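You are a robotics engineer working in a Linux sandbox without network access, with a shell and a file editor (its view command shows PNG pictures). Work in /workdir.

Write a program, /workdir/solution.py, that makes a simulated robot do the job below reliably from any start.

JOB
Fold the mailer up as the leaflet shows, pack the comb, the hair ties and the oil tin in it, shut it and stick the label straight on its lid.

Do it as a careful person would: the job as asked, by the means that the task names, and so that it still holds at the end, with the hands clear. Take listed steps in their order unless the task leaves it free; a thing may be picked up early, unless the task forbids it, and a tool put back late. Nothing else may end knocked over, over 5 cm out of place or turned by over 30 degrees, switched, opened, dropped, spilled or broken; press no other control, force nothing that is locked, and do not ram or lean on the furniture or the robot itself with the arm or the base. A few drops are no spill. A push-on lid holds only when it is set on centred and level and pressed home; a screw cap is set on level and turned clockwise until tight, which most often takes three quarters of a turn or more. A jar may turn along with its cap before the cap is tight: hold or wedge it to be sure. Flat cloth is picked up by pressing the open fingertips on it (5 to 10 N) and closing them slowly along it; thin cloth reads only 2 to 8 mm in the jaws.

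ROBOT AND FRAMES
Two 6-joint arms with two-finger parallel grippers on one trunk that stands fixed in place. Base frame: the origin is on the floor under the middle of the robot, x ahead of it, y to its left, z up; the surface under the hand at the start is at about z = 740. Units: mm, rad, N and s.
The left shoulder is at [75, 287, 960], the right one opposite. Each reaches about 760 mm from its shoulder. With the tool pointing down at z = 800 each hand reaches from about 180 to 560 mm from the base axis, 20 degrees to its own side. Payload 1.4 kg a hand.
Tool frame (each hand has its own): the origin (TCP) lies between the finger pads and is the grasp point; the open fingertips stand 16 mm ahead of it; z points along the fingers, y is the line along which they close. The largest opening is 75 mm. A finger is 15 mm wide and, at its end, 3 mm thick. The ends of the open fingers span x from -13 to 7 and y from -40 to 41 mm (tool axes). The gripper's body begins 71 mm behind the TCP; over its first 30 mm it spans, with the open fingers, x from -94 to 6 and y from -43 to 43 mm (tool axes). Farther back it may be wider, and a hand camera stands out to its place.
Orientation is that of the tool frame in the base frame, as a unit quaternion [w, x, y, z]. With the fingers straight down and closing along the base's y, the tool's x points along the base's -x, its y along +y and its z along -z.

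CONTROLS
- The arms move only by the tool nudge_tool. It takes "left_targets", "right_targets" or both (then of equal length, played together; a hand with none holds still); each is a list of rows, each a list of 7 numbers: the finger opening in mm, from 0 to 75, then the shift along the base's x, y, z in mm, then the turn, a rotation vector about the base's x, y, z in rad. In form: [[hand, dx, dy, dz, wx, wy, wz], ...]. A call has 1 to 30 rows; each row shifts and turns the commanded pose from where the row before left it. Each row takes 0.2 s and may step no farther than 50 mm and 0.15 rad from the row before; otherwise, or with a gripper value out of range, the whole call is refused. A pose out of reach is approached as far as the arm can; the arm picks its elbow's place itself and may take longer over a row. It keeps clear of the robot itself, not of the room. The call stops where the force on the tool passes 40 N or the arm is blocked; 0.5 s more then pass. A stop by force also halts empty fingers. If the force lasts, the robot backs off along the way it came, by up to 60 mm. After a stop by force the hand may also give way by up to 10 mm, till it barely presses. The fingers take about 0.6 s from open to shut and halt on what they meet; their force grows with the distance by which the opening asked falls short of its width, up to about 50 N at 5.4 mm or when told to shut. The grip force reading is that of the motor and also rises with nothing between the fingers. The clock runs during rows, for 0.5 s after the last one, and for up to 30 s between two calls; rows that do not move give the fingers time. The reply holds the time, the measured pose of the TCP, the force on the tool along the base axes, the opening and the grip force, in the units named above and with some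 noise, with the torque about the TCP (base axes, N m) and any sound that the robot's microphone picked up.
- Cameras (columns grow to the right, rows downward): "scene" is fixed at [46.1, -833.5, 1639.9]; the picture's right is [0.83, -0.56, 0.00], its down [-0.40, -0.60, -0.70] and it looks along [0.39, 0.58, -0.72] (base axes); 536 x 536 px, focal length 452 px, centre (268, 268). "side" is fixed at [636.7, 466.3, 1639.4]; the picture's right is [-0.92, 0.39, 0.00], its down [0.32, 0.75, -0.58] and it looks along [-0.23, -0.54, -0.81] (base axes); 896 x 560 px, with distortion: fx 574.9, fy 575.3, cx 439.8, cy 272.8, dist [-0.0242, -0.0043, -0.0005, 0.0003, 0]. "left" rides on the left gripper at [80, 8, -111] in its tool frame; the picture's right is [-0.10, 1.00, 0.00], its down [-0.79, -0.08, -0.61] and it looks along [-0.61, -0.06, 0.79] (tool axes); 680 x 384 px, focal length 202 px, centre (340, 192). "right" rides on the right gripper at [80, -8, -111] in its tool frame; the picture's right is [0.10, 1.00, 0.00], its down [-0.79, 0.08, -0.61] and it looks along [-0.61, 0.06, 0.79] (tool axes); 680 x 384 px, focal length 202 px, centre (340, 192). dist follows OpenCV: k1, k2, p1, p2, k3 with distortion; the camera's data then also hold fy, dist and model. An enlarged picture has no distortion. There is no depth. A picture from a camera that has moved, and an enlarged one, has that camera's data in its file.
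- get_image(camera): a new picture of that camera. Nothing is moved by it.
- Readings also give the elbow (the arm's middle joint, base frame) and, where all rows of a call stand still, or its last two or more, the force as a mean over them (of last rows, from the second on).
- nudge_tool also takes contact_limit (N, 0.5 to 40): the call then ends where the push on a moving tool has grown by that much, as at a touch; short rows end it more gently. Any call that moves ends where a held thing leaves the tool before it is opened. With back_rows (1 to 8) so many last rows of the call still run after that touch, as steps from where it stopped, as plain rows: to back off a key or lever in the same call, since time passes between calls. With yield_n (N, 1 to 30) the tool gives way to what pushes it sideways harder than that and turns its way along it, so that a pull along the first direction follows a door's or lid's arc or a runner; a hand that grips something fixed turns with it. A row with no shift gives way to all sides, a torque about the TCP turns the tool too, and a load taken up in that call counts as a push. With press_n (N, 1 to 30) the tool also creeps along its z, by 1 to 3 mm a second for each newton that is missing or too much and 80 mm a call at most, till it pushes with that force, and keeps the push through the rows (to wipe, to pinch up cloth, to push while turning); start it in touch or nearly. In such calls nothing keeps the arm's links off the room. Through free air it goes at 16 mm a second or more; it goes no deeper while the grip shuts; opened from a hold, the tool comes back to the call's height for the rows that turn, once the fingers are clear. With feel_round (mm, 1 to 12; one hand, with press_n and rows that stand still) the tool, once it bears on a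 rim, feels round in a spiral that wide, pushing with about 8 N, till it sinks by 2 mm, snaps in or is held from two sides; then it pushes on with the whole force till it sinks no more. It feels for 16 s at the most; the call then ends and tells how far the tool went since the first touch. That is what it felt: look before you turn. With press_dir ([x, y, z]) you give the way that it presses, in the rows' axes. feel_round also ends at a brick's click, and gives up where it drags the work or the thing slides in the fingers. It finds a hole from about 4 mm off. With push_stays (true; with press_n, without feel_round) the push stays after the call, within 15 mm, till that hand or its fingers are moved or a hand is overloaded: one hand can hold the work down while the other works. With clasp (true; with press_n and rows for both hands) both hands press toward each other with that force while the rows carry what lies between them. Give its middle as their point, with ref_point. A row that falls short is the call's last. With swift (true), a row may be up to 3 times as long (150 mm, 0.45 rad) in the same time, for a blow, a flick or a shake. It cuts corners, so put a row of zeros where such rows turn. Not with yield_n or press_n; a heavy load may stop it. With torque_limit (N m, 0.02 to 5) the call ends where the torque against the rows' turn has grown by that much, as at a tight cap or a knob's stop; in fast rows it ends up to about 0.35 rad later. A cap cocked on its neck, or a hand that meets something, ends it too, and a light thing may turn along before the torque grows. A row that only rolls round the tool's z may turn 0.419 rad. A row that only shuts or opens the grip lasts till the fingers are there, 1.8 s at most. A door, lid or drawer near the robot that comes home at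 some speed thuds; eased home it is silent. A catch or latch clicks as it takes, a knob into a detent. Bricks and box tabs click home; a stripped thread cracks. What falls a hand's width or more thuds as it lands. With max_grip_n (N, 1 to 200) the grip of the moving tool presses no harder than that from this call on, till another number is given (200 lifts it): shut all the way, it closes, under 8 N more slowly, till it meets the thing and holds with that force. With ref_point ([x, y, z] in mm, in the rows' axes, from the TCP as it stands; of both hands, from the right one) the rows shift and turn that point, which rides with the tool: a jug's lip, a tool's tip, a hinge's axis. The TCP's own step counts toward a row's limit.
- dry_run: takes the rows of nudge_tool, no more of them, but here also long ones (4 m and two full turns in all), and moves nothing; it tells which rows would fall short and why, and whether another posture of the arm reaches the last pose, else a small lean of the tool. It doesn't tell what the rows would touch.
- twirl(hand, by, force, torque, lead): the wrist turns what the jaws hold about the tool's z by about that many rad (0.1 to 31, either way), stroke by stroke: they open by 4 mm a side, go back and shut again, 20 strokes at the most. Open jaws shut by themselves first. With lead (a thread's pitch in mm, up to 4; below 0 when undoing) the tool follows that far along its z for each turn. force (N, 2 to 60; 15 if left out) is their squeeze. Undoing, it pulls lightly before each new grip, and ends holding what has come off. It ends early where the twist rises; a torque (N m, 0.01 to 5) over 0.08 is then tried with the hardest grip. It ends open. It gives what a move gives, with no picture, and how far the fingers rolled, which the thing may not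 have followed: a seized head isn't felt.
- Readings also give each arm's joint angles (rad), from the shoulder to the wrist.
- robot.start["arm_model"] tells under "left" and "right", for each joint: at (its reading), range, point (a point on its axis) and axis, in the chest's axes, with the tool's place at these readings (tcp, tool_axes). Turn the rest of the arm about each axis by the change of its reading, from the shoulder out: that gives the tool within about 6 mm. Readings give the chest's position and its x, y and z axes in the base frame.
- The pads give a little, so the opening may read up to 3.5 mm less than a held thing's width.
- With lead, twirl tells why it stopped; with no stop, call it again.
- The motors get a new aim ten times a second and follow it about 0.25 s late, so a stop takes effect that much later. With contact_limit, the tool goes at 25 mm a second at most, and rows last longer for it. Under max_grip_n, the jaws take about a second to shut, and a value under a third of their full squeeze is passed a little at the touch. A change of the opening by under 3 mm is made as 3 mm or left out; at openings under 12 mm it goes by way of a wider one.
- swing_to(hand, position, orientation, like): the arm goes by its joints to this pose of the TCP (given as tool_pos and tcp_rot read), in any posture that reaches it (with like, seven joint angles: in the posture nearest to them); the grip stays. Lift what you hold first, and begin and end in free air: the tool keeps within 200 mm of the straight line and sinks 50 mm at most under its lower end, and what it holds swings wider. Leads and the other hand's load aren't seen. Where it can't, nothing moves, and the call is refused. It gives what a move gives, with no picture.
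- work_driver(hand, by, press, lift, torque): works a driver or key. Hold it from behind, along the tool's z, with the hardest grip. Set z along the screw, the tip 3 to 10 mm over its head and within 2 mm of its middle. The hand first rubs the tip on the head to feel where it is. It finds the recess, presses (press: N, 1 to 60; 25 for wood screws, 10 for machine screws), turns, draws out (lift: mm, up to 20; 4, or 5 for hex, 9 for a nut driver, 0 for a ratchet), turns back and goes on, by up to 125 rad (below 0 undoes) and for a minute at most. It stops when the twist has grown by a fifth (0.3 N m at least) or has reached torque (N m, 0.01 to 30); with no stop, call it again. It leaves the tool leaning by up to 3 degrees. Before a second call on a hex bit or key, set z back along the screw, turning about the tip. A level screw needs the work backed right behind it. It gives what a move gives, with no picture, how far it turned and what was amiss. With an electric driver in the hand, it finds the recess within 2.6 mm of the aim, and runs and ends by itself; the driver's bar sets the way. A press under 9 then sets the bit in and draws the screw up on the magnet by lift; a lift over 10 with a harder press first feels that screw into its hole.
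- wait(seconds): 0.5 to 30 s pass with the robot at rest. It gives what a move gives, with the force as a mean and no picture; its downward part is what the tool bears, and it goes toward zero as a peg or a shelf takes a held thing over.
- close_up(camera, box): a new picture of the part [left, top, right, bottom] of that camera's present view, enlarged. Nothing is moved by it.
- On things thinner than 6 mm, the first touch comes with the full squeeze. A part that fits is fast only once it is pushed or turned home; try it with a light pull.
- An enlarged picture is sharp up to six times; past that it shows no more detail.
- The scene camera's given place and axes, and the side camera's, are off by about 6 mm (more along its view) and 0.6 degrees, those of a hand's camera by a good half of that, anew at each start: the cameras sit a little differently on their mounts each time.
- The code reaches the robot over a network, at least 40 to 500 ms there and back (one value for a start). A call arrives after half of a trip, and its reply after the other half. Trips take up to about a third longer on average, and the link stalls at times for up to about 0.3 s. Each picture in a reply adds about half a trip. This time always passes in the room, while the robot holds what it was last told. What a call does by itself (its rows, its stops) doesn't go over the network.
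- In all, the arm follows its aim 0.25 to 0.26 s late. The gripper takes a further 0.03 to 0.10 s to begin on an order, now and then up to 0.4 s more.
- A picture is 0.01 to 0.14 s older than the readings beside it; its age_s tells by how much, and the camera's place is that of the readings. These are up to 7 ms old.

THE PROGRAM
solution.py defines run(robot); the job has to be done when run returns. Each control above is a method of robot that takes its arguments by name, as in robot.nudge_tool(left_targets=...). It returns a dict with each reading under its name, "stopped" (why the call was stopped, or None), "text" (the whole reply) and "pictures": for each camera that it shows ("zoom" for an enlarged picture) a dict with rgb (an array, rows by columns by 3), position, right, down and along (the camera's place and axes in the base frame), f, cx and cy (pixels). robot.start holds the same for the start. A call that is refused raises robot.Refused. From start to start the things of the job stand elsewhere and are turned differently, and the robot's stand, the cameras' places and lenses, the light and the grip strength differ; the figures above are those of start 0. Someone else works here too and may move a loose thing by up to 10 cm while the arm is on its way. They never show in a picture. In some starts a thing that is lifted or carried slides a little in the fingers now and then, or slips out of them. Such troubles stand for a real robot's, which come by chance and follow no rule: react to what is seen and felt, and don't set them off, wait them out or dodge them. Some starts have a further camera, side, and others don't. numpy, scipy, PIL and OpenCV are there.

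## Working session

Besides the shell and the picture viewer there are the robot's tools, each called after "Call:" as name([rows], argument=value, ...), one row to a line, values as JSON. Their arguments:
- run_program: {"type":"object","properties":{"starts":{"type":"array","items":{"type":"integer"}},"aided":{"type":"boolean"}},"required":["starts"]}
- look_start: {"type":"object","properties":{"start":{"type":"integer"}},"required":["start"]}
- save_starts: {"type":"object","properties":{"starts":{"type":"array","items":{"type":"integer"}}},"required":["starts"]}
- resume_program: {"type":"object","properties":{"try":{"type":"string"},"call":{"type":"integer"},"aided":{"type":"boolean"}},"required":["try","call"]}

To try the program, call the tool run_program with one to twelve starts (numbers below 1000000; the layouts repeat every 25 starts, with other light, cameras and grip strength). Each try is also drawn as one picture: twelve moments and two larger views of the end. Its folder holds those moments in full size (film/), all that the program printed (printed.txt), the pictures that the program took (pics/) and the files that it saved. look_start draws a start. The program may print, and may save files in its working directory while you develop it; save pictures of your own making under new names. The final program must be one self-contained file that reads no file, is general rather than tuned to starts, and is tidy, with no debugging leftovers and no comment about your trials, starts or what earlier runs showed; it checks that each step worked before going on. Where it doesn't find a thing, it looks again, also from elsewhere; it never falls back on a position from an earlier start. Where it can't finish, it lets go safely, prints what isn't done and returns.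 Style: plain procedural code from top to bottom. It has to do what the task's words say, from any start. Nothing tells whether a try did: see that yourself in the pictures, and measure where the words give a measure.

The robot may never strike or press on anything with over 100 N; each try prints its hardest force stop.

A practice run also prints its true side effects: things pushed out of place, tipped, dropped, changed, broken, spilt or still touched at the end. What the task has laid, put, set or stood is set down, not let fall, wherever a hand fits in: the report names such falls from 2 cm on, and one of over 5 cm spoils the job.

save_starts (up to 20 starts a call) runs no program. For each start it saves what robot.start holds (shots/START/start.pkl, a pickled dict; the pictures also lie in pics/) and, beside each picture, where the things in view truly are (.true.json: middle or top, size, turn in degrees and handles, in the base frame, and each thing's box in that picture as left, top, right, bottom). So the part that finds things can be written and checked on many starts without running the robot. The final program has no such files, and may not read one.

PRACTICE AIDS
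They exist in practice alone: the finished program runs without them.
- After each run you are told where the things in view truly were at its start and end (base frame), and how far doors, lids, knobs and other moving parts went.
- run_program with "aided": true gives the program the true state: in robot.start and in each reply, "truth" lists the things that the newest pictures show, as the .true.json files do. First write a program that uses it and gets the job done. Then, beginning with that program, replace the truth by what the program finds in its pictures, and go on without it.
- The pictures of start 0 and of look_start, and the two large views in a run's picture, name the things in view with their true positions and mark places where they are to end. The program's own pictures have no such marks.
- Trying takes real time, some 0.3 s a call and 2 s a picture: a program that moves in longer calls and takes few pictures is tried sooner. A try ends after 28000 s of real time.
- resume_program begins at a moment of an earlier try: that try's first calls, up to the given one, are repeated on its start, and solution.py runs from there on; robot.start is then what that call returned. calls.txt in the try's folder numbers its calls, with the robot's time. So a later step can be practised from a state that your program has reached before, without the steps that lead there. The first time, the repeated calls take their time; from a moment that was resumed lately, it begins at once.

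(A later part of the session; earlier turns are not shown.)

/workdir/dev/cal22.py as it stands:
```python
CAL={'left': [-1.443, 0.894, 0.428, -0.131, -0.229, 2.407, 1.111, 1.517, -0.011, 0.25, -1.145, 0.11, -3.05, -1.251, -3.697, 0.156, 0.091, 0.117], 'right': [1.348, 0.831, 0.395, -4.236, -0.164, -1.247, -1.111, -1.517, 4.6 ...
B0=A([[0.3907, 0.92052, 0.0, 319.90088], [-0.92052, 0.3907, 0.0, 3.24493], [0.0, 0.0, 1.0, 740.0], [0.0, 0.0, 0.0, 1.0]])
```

```bash
cd /workdir; ls dev tools; wc -l dev/*.py; cat tools/mk.sh
```

```text
dev:
blob.py
box.py
cal.py
cal22.py
dbg.py
e1.py
e10.py
e11.py
e12.py
e13.py
e14.py
e15.py
e2.py
e3.py
e4.py
e5.py
e6.py
e7.py
e8.py
e9.py
goods.py
kin.py
mot.py
mot_old.py
s1.py
s2.py
vis.py
vis0.py

tools:
blob.py
col.py
common.py
geo.py
kp.py
lay.py
mk.sh
mock.py
mont.py
off.py
out.sh
plan.py
reach.py
t1.py
t10.py
t11.py
t12.py
t13.py
t14.py
t15.py
t16.py
t17.py
t18.py
t19.py
t2.py
t20.py
t21.py
t22.py
t3.py
t4.py
t5.py
t6.py
t7.py
t8.py
t9.py
top.py
top2.py
v1.py
v10.py
v11.py
v12.py
v2.py
v3.py
v4.py
v5.py
v6.py
v7.py
v8.py
v9.py
    1 dev/blob.py
   55 dev/box.py
   25 dev/cal.py
    2 dev/cal22.py
   54 dev/dbg.py
   23 dev/e1.py
   11 dev/e10.py
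   11 dev/e11.py
    4 dev/e12.py
   14 dev/e13.py
   37 dev/e14.py
   15 dev/e15.py
   24 dev/e2.py
   20 dev/e3.py
   27 dev/e4.py
   30 dev/e5.py
   16 dev/e6.py
   22 dev/e7.py
   28 dev/e8.py
   26 dev/e9.py
   39 dev/goods.py
   47 dev/kin.py
  206 dev/mot.py
  107 dev/mot_old.py
  191 dev/s1.py
   51 dev/s2.py
  151 dev/vis.py
   39 dev/vis0.py
 1276 total
cd /workdir; cat dev/kin.py dev/vis0.py dev/box.py dev/mot.py dev/cal22.py dev/dbg.py "$@" > solution.py; python3 -m py_compile solution.py
```

```bash
cd /workdir; cat dev/kin.py dev/box.py dev/mot.py
```

```text
import numpy as np, cv2, pickle, time, re
from scipy.optimize import least_squares
from scipy.spatial.transform import Rotation as Rot
A=lambda *v: np.array(v[0] if len(v)==1 else v,float)
def rot(v): return cv2.Rodrigues(np.asarray(v,float).reshape(3,1))[0]
def rvec(R): return Rot.from_matrix(R).as_rotvec()
def qmat(q): return Rot.from_quat([q[1],q[2],q[3],q[0]]).as_matrix()
def unit(v): v=np.asarray(v,float); return v/np.linalg.norm(v)
def T(R=None,p=(0,0,0)):
    M=np.eye(4)
    if R is not None: M[:3,:3]=R
    M[:3,3]=p; return M
def Rz(deg): return rot([0,0,np.radians(deg)])
def Ry(deg): return rot([0,np.radians(deg),0])
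def Rx(deg): return rot([np.radians(deg),0,0])
DOWN=np.diag([-1.,1,-1])
J=[0,1,3,4,5,6]
def make_arm(start,h):
    m=start['arm_model'][h]; C=A(start['chest position'])
    U,_,V=np.linalg.svd(A(m['tool_axes']).T)
    arm=dict(at=A(m['at'])[J],lo=A(m['range'])[J,0],hi=A(m['range'])[J,1],pt=A(m['point'])[J]+C,ax=A([unit(m['axis'][j]) for j in J]),tool=T(U@V,A(m['tcp'])+C))
    return dict(arm,twist=twists(arm))
def fk(arm,q,full=False):
    """The tool's pose at these joint angles (or at a stack of them); with full, also the joints' places and axes."""
    M=np.eye(4); P=[];X=[]
    for i,(p,x) in enumerate(zip(arm['pt'],arm['ax'])):
        P.append(M[...,:3,:3]@p+M[...,:3,3]); X.append(M[...,:3,:3]@x)
        W=arm['twist'][i]; t=(q[...,i]-arm['at'][i])[...,None,None]
        M=M@(np.eye(4)+np.sin(t)*W+(1-np.cos(t))*(W@W))
    M=M@arm['tool']
    return (M,A(np.broadcast_arrays(*P)),A(np.broadcast_arrays(*X))) if full else M
def twists(arm):
    W=np.zeros((6,4,4))
    for i,(p,x) in enumerate(zip(arm['pt'],arm['ax'])): W[i,:3,:3]=np.cross(np.eye(3),x); W[i,:3,3]=np.cross(p,x)
    return W
def jac(arm,q):
    M,P,X=fk(arm,q,True)
    return M,np.vstack([np.cross(X,M[:3,3]-P).T,X.T])
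def ik(arm,G,q,offset=0,margin=0.03,n=40):
    q=A(q).copy(); W=A(1,1,1,200,200,200)
    for _ in range(n):
        M,Jm=jac(arm,q); e=np.r_[G[:3,3]-M[:3,3],rvec(G[:3,:3]@M[:3,:3].T)]*W
        if np.linalg.norm(e)<0.2: break
        Jw=Jm*W[:,None]; d=np.linalg.solve(Jw.T@Jw+25*np.eye(6),Jw.T@e)
        q=np.clip(q+d*min(1,0.4/np.abs(d).max()),arm['lo']+offset+margin,arm['hi']+offset-margin)
    return q,np.linalg.norm(e)
def pose(r,h): return T(qmat(r[h+'_tcp_rot']),r[h+'_tool_pos'])
def quad(x0,x1,y0,y1): return A([(x0,y0),(x1,y0),(x1,y1),(x0,y1)])
def symmetric(half): return A(half+[(-x,y) for x,y in half[::-1]])
def net():
    """The blank's panels: the parent, a point on the crease, the way out from it, and the outline."""
    panels={'base':(None,(0,0),(1,0),quad(-98.3,98.3,-59,59)),
     'front':('base',(0,-59),(0,-1),symmetric([(95,-59),(95,-124),(11,-124),(7,-116.5),(2,-114)])),
     'back':('base',(0,59),(0,1),quad(-95,95,59,124)),
     'lid':('back',(0,124),(0,1),quad(-87.2,87.2,124,238.6)),
     'flap':('lid',(0,238.6),(0,1),symmetric([(83.2,238.6),(83.2,275),(81.5,284),(76,292),(63,297)]))}
    ear=A([(95,62),(146,62),(150.5,67),(150.5,106),(126.5,119.2),(95,122)])
    for s in (1,-1):
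        panels['front ear',s]=('front',(95*s,0),(s,0),ear*(s,-1))
        panels['back ear',s]=('back',(95*s,0),(s,0),ear*(s,1))
        panels['outer',s]=('base',(98.3*s,0),(s,0),quad(98.3*s,163.3*s,-60.5,60.5))
        panels['top',s]=(('outer',s),(163.3*s,0),(s,0),quad(163.3*s,170.2*s,-58,58))
        panels['inner',s]=(('top',s),(170.2*s,0),(s,0),A([(170.2,-56.7),(233.3,-53.6),(233.3,-42),(235.4,-41),(235.4,-21),(233.3,-20),(233.3,20),(235.4,21),(235.4,41),(233.3,42),(233.3,53.6),(170.2,56.7)])*(s,1))
        panels['wing',s]=('lid',(87.2*s,0),(s,0),A([(87.2,125.5),(105,130),(118.3,139.7),(133.2,157.6),(143.6,174),(144,212),(87.2,232)])*(s,1))
    return panels
PANELS=net()
NAMES=list(PANELS)
def fold(name,angle):
    """A panel's frame in its parent's, at this bend."""
    _,at,out,_=PANELS[name]; R=rot(A(out[1],-out[0],0)*np.radians(angle)); o=A(*at,1.5)
    return T(R,o-R@o)
def panel_frame(name,bends):
    parent=PANELS[name][0]
    return np.eye(4) if parent is None else panel_frame(parent,bends)@fold(name,bends.get(name,0))
def panel_frames(B,bends):
    frames={}
    for name,panel in PANELS.items(): frames[name]=frames[panel[0]]@fold(name,bends.get(name,0)) if panel[0] else B
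    return A(list(frames.values()))
def hangs_on(name,other): return name is not None and (name==other or hangs_on(PANELS[name][0],other))
def chart():
    """The panel's number at each half millimetre of the flat blank."""
    ids=np.full((1200,1200),-1,'i2')
    for k,(_,_,_,outline) in enumerate(PANELS.values()):
        cv2.fillPoly(ids,[np.round((outline+(300,200))*32).astype('i4')],k,shift=4)
    return ids
CHART=chart()
def panel_at(xy):
    i=np.clip((xy+(300,200))*2+0.5,0,1199).astype(int)
    return CHART[i[...,1],i[...,0]]
def rims():
    """Points along the panels' edges: place, outward direction, panel, and whether the edge is cut."""
    found=[]
    for k,(_,_,_,outline) in enumerate(PANELS.values()):
        for a,b in zip(outline,np.roll(outline,-1,0)):
            length=np.linalg.norm(b-a); n=A(b[1]-a[1],a[0]-b[0])/length
            if length<10: continue
            for p in np.linspace(a,b,2*int(length/5.5)+1)[1::2]:
                out=n if panel_at(p-n*1.5)==k else -n
                found.append((*p,*out,k,panel_at(p+out)<0))
    found=A(found)
    return found[:,:2],found[:,2:4],found[:,4].astype(int),found[:,5]>0
RIM,RIM_OUT,RIM_PANEL,RIM_CUT=rims()
HANDS=('left','right')
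SIDE={'left':-1,'right':1}
OTHER={'left':'right','right':'left'}
TABLE=740.
TIP=A(0,0,16)
BIAS=np.radians([0.1,-0.1,-0.25,0.05,0.08,0.08])
PLAY=np.radians([0.14,0.07,0.05,0.05,0.12,0.05])
STIFF=A(80,80,80,10,10,10)*1000
ARM={}; S={}
def band(a,q):
    """Joint friction, as the angle by which each joint trails its command."""
    M,P,X=fk(a,q,True)
    mass=[(1,(P[1]+P[2])/2,1.5),(2,(P[2]+P[3])/2,1.0),(3,(P[3]+P[4])/2,0.45),(4,P[5],0.4),(5,(M@[-35,0,-100,1])[:3],0.7)]
    load=A([abs(sum(m*(X[j,1]*(p-P[j])[0]-X[j,0]*(p-P[j])[1]) for k,p,m in mass if k>=j)) for j in range(6)])*0.00981
    return np.radians(A(0.3,0.3,0.35,0.72,0.55,0.55)+A(0,0.11,0.11,0.22,0.1,0)*load)
def setup(robot):
    S.update(robot=robot,r=robot.start,sounds=[],bends={},blocks=[])
    for h in HANDS:
        a=ARM[h]=make_arm(robot.start,h); G=pose(robot.start,h)
        a.update(cmd=G,q=a['at'].copy(),qd=a['at'].copy(),lead=np.zeros(6),extra=np.zeros(6),w=75.,sent=75.,push=np.zeros(3),pivot=TIP,lost=False,cal=np.zeros(18))
        a['cam']=np.linalg.inv(G)@cam_T(robot.start['pictures'][h])
def true_fk(h,q,cal=None):
    a=ARM[h]; c=a['cal'] if cal is None else cal; R=rot(np.radians(c[9:12])); o=a['pt'][0]
    return T(R,o-R@o+c[6:9])@fk(a,q+np.radians(c[:6]))
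def true_ik(h,G,q):
    a=ARM[h]; c=a['cal']; R=rot(np.radians(c[9:12])); o=a['pt'][0]; dq=np.radians(c[:6])
    q,e=ik(a,np.linalg.inv(T(R,o-R@o+c[6:9]))@G,q+dq,dq)
    return q-dq,e
def mount(h,cal=None):
    c=ARM[h]['cal'] if cal is None else cal
    return ARM[h]['cam']@T(rot(np.radians(c[15:18])),c[12:15])
def here(h): return true_fk(h,ARM[h]['q'])
def aim(h): return true_fk(h,ARM[h]['qd'])
def pt(M,p): return np.asarray(p,float)@M[:3,:3].T+M[:3,3]
def mix(Ma,Mb,t,pivot=TIP):
    R=rot(rvec(Mb[:3,:3]@Ma[:3,:3].T)*t)@Ma[:3,:3]
    return T(R,pt(Ma,pivot)*(1-t)+pt(Mb,pivot)*t-R@pivot)
def gap(Ma,Mb): return np.linalg.norm(Ma[:3,3]-Mb[:3,3]),np.linalg.norm(rvec(Mb[:3,:3]@Ma[:3,:3].T))
def take(r):
    S['r']=r
    for h in HANDS: ARM[h]['q']=A(r[h+'_joint angles'])[J]
    note(r) #dbg
def state(h): a=ARM[h]; return a['qd'],a['w'],a['push'],a['pivot']
def rows_to(states):
    """Rows that take the hands to these states (joints, opening, push, its point), allowing for friction and load."""
    steps={}
    for h,(q,w,push,pivot) in states.items():
        a=ARM[h]; b=band(a,q)
        a['extra']*=np.exp(-np.abs(q-a['qd'])/0.03)
        a.update(lead=np.clip(a['lead']+8*(q-a['qd'])/b,-1,1),qd=q,push=push,pivot=pivot)
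        if abs(w-a['sent'])>=3 or w==a['w']: a['sent']=w
        M,P,X=fk(a,q,True); give=np.cross(X,pt(M,pivot)-P)@push/STIFF
        G=fk(a,np.clip(q+a['lead']*b+BIAS+a['extra']+give,a['lo']+0.012,a['hi']-0.012))
        steps[h]=np.r_[G[:3,3]-a['cmd'][:3,3],rvec(G[:3,:3]@a['cmd'][:3,:3].T)]; a.update(cmd=G,w=w)
    k=int(max(max(np.linalg.norm(s[:3])/49,np.linalg.norm(s[3:])/0.147) for s in steps.values()))+1
    return [{h:[float(ARM[h]['sent']),*map(float,s/k)] for h,s in steps.items()}]*k
def play(tracks,rest=2,**limits):
    """Plays the hands' tracks of states. After a jolt has stopped them, it takes them up again, twice at most."""
    count=max(map(len,tracks.values()))+rest; i=jolts=0; rows=[]
    while i<count or rows:
        while i<count and len(rows)<30:
            rows+=[(i,row) for row in rows_to({h:t[min(i,len(t)-1)] for h,t in tracks.items()})]; i+=1
        sent,rows=rows[:30],rows[30:]
        r=S['robot'].nudge_tool(**{h+'_targets':[row[h] for _,row in sent] for h in tracks},**limits); take(r)
        short=re.search(r'out of reach[^\n]*?row (\d+)',r['text'])
        if not r['stopped'] and not short: continue
        found=short or re.search(r'row (\d+)',r['stopped']); k=min(int(found[1]),len(sent)) if found else len(sent)
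        idle={h:[state(h)] for h in HANDS if h not in tracks}
        for h in HANDS if r['stopped'] else tracks:
            a=ARM[h]; G=pose(r,h)
            if not r['stopped']:
                G=a['cmd'].copy(); a['lost']=True
                for _,row in reversed(sent[k:]+rows): G=T(rot(row[h][4:]).T@G[:3,:3],G[:3,3]-row[h][1:4])
            a.update(cmd=G,qd=a['q'].copy(),lead=np.zeros(6),extra=np.zeros(6),push=np.zeros(3))
        jolts+=1
        if jolts>2 or 'contact_limit' in limits: return False
        i=sent[k-1][0]; rows=[]
        if r['stopped']: tracks={**tracks,**idle}
        else: i=min(i+1,count-1)
        for t in (0.25,0.5,0.75) if r['stopped'] else ():
            now={h:v[min(i,len(v)-1)] for h,v in tracks.items()}
            rows+=[(i,row) for row in rows_to({h:(ARM[h]['q']+(q-ARM[h]['q'])*t,w,push*t,pivot) for h,(q,w,push,pivot) in now.items()})]
    return True
def way(G,w=None,push=(0,0,0),pivot=TIP):
    """A waypoint: tool pose, opening, force to bear with, and the tool point that travels straight."""
    return dict(G=G,w=w,push=A(push),pivot=A(pivot))
def move(speed=30,rest=2,limits={},**paths):
    """Moves the hands through their waypoints, at so many mm a row."""
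    paths={h:[way(aim(h),ARM[h]['w'],ARM[h]['push'])]+(p if isinstance(p,list) else [p]) for h,p in paths.items()}
    tracks={h:[] for h in paths}; count=max(map(len,paths.values()))
    for p in paths.values(): p+=[p[-1]]*(count-len(p))
    for i in range(count-1):
        n=1
        for p in paths.values():
            a,b=p[i],p[i+1]; b=p[i+1]=dict(b,w=a['w'] if b['w'] is None else b['w'])
            far=np.linalg.norm(pt(a['G'],b['pivot'])-pt(b['G'],b['pivot']))
            n=max(n,int(np.ceil(max(far/speed,gap(a['G'],b['G'])[1]/min(0.12,speed*0.008),np.linalg.norm(a['push']-b['push'])/4))))
        for h,p in paths.items():
            a,b=p[i],p[i+1]
            for t in np.arange(1,n+1)/n:
                q,e=true_ik(h,mix(a['G'],b['G'],t,b['pivot']),tracks[h][-1][0] if tracks[h] else ARM[h]['qd'])
                tracks[h].append((q,a['w']+(b['w']-a['w'])*t,a['push']+(b['push']-a['push'])*t,b['pivot']))
            if e>2: say('IK short',h,e,b['G'][:3,3],np.degrees(q)) #dbg
            if e>12: dump(); raise SystemExit #dbg
    return play(tracks,rest,**limits)
def solve(h,G):
    """Joint angles for a pose, elbow up, and what is left of the miss."""
    best=None
    for seed in [ARM[h]['qd']]+[A(0.7,0.7,1.3,0.8,1.57,roll) for roll in (0.7,-1.5,1.9)]:
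        q,e=true_ik(h,G,seed)
        if best is None or e<best[1]: best=q,e
        if e<1: break
    return best
def resync(h):
    """After a row has fallen short, puts the commanded pose back where it is reckoned to be."""
    a=ARM[h]
    if not a['lost']: return
    G=fk(a,a['q']); x,y,z,w=Rot.from_matrix(G[:3,:3]).as_quat()
    try: take(S['robot'].swing_to(hand=h,position=G[:3,3].tolist(),orientation=[w,x,y,z],like=list(S['r'][h+'_joint angles'])))
    except S['robot'].Refused: return
    a.update(cmd=G,qd=a['q'].copy(),lead=np.zeros(6),extra=np.zeros(6),lost=False)
def spheres(h,Q,w):
    """Balls (middle, radius) that cover hand and arm, for each row of joint angles."""
    M,P,X=fk(ARM[h],Q+np.radians(ARM[h]['cal'][:6]),True)
    parts=[(x,s*y,z,r) for s in (1,-1) for x,y,z,r in ((0,w/2,13,5),(-6,w/2+2,-2,11),(-16,w/2+4,-24,21),(-20,20,-66,28),(-68,20,-66,28))]
    parts=A(parts+[(-44,0,z,32) for z in (-105,-135,-165)]+[(20,0,-115,8),(50,0,-115,8),(82,-8*SIDE[h],-116,22)])
    C=np.einsum('nij,kj->kni',M[:,:3,:3],parts[:,:3])+M[:,:3,3]
    motor=X[4]*np.sign(((P[4]-C[12])*X[4]).sum(-1,keepdims=True))
    links=[C[12]+motor*45,C[12]+motor*62]+[P[2]+(P[3]-P[2])*k for k in np.linspace(0,1,7)]
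    return np.concatenate([C,A(links)]).transpose(1,0,2),np.r_[parts[:,3],[34]*len(links)]
def arm_balls():
    """Balls (x, y, z, radius) that roughly fill both arms as they stand."""
    balls=[]
    for h in HANDS:
        q=ARM[h]['q']; middles,radii=spheres(h,q[None],ARM[h]['w']); P=fk(ARM[h],q,True)[1]
        balls+=[*np.c_[middles[0],radii*0.9],*((*p,34) for p in np.linspace(P[1],P[2],8))]
    return balls
def room(h,Q,w):
    """How far the arm stays from the mailer, the table, the robot and the feeder, for each row of joint angles."""
    C,r=spheres(h,Q,w); o=OTHER[h]; D,s=spheres(o,ARM[o]['q'][None],ARM[o]['w'])
    d=np.minimum(C[...,2]-TABLE-15,np.hypot(np.maximum(C[...,0]-157,0),np.maximum(C[...,2]-845,0))-18)
    d=np.minimum(d,(np.linalg.norm(C[:,:,None]-D[0],axis=-1)-s).min(-1)-10)
    blocks=[(S['B']@panel_frame(n,S['bends']),(*p[3].min(0),0),(*p[3].max(0),3)) for n,p in PANELS.items()]
    for M,lo,hi in blocks+S['blocks']:
        L=(C-M[:3,3])@M[:3,:3]; d=np.minimum(d,np.linalg.norm(L-np.clip(L,lo,hi),axis=-1))
    return (d-r).min(1)
def joint_line(points):
    steps=[int(np.ceil((np.abs(b-a)/A(.08,.08,.1,.13,.13,.14)).max()))+1 for a,b in zip(points,points[1:])]
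    return np.vstack([np.linspace(a,b,n+1)[1:] for a,b,n in zip(points,points[1:],steps)])
def route(h,q1,w):
    """Joint angles that lead to q1 round all that stands in the way."""
    a=ARM[h]; q0=a['qd']; ends=room(h,A([q0,q1]),w); luck=np.random.default_rng(0)
    def cost(via):
        Q=joint_line([q0,*via,q1]); gone=np.cumsum(np.abs(np.diff(np.vstack([q0,Q]),axis=0))@A(1,1,1,.6,.6,.3))
        wanted=np.minimum(np.minimum(ends[0]+45*gone,ends[1]+45*(gone[-1]-gone))-3,30)
        return np.maximum(wanted-room(h,Q,w),0).max(),gone[-1]
    via=np.linspace(q0,q1,4)[1:3]; best=cost(via)
    for i in range(700 if best[0] else 0):
        trial=np.clip(via+luck.normal(size=(2,6))*luck.choice([.04,.12,.3])*(luck.random((2,6))<.5),a['lo']+.12,a['hi']-.12); c=cost(trial)
        if c[0]+3*c[1]<best[0]+3*best[1]: via,best=trial,c
        if i>300 and best[0]<1: break
    if i_dbg(best): say('route',h,A(best),ends) #dbg
    return joint_line([q0,*via,q1])
def i_dbg(b): return b[0]>3 #dbg
def swing(rest=1,**goals):
    """Takes each hand in turn to a waypoint in free air."""
    for h,goal in goals.items():
        resync(h); q,e=solve(h,goal['G']); a=ARM[h]; w=a['w'] if goal['w'] is None else goal['w']
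        if e>2: say('IK short',h,e,goal['G'][:3,3],np.degrees(q)) #dbg
        if e>12: dump(); raise SystemExit #dbg
        if np.abs(q-a['q']).max()<0.03 and abs(w-a['w'])<3: continue
        play({h:[(q,w,np.zeros(3),TIP) for q in route(h,q,max(w,a['w']))]},rest)
        a['lost']|=bool(gap(here(h),aim(h))[0]>8)
        if a['lost']:
            say('RESYNC',gap(here(h),aim(h))[0]) #dbg
            resync(h); move(**{h:goal})
def grip(h,w,force=200,rest=4):
    a=ARM[h]; play({h:[(a['qd'],w,a['push'],a['pivot'])]},rest,max_grip_n=force)
    return S['r'][h+'_width']
def trim(*hands,tol=1.2,tries=3):
    """Works off what friction has left between the hands and their aims."""
    for _ in range(tries):
        off=[h for h in hands if gap(here(h),aim(h))[0]>tol]
        if not off: return
        for h in off:
            a=ARM[h]; e=a['qd']-a['q']; big=np.abs(e)>np.radians([0.08,0.1,0.1,0.2,0.25,0.4])
            a['extra']=np.where(big,np.where(e*a['lead']>0,a['extra']+0.8*e,0),a['extra']); a['lead']=np.where(big,np.sign(e),a['lead'])
        play({h:[state(h)] for h in off},2)
def tool(z,x):
    z=unit(z); x=unit(A(x)-z*(z@A(x))); return A([x,np.cross(z,x),z]).T
def lean(azimuth,tilt):
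    """The direction that points to this azimuth, so many degrees off straight down."""
    a,t=np.radians([azimuth,tilt]); return A(np.cos(a)*np.sin(t),np.sin(a)*np.sin(t),-np.cos(t))
def toward(azimuth): return lean(azimuth,90)
def hand(F,p,z,x,w=0,finger=None,push=(0,0,0)):
    """A waypoint in frame F, which may be mirrored: fingertips at p, pointing along z, camera toward x.
    With finger, the fingertip that lies toward that direction goes to p."""
    R=tool(F[:3,:3]@A(z),F[:3,:3]@A(x)); pivot=TIP
    if finger is not None: pivot=A(0,np.sign(R[:,1]@F[:3,:3]@A(finger))*w/2,16)
    return way(T(R,pt(F,p)-R@pivot),w,F[:3,:3]@A(push),pivot)
def shifted(wp,by,**changes): return dict(wp,G=T(None,by)@wp['G'],**{'push':np.zeros(3),**changes})
def rise(by,speed=25,*hands):
    move(speed,0,**{h:way(T(None,(0,0,by))@aim(h)) for h in hands})
WORLD=T(None,(0,0,TABLE))
def mirror(B,s): return B@np.diag([s,1,1,1.])
def station(x,y,yaw): return T(Rz(yaw),(x,y,TABLE))
```

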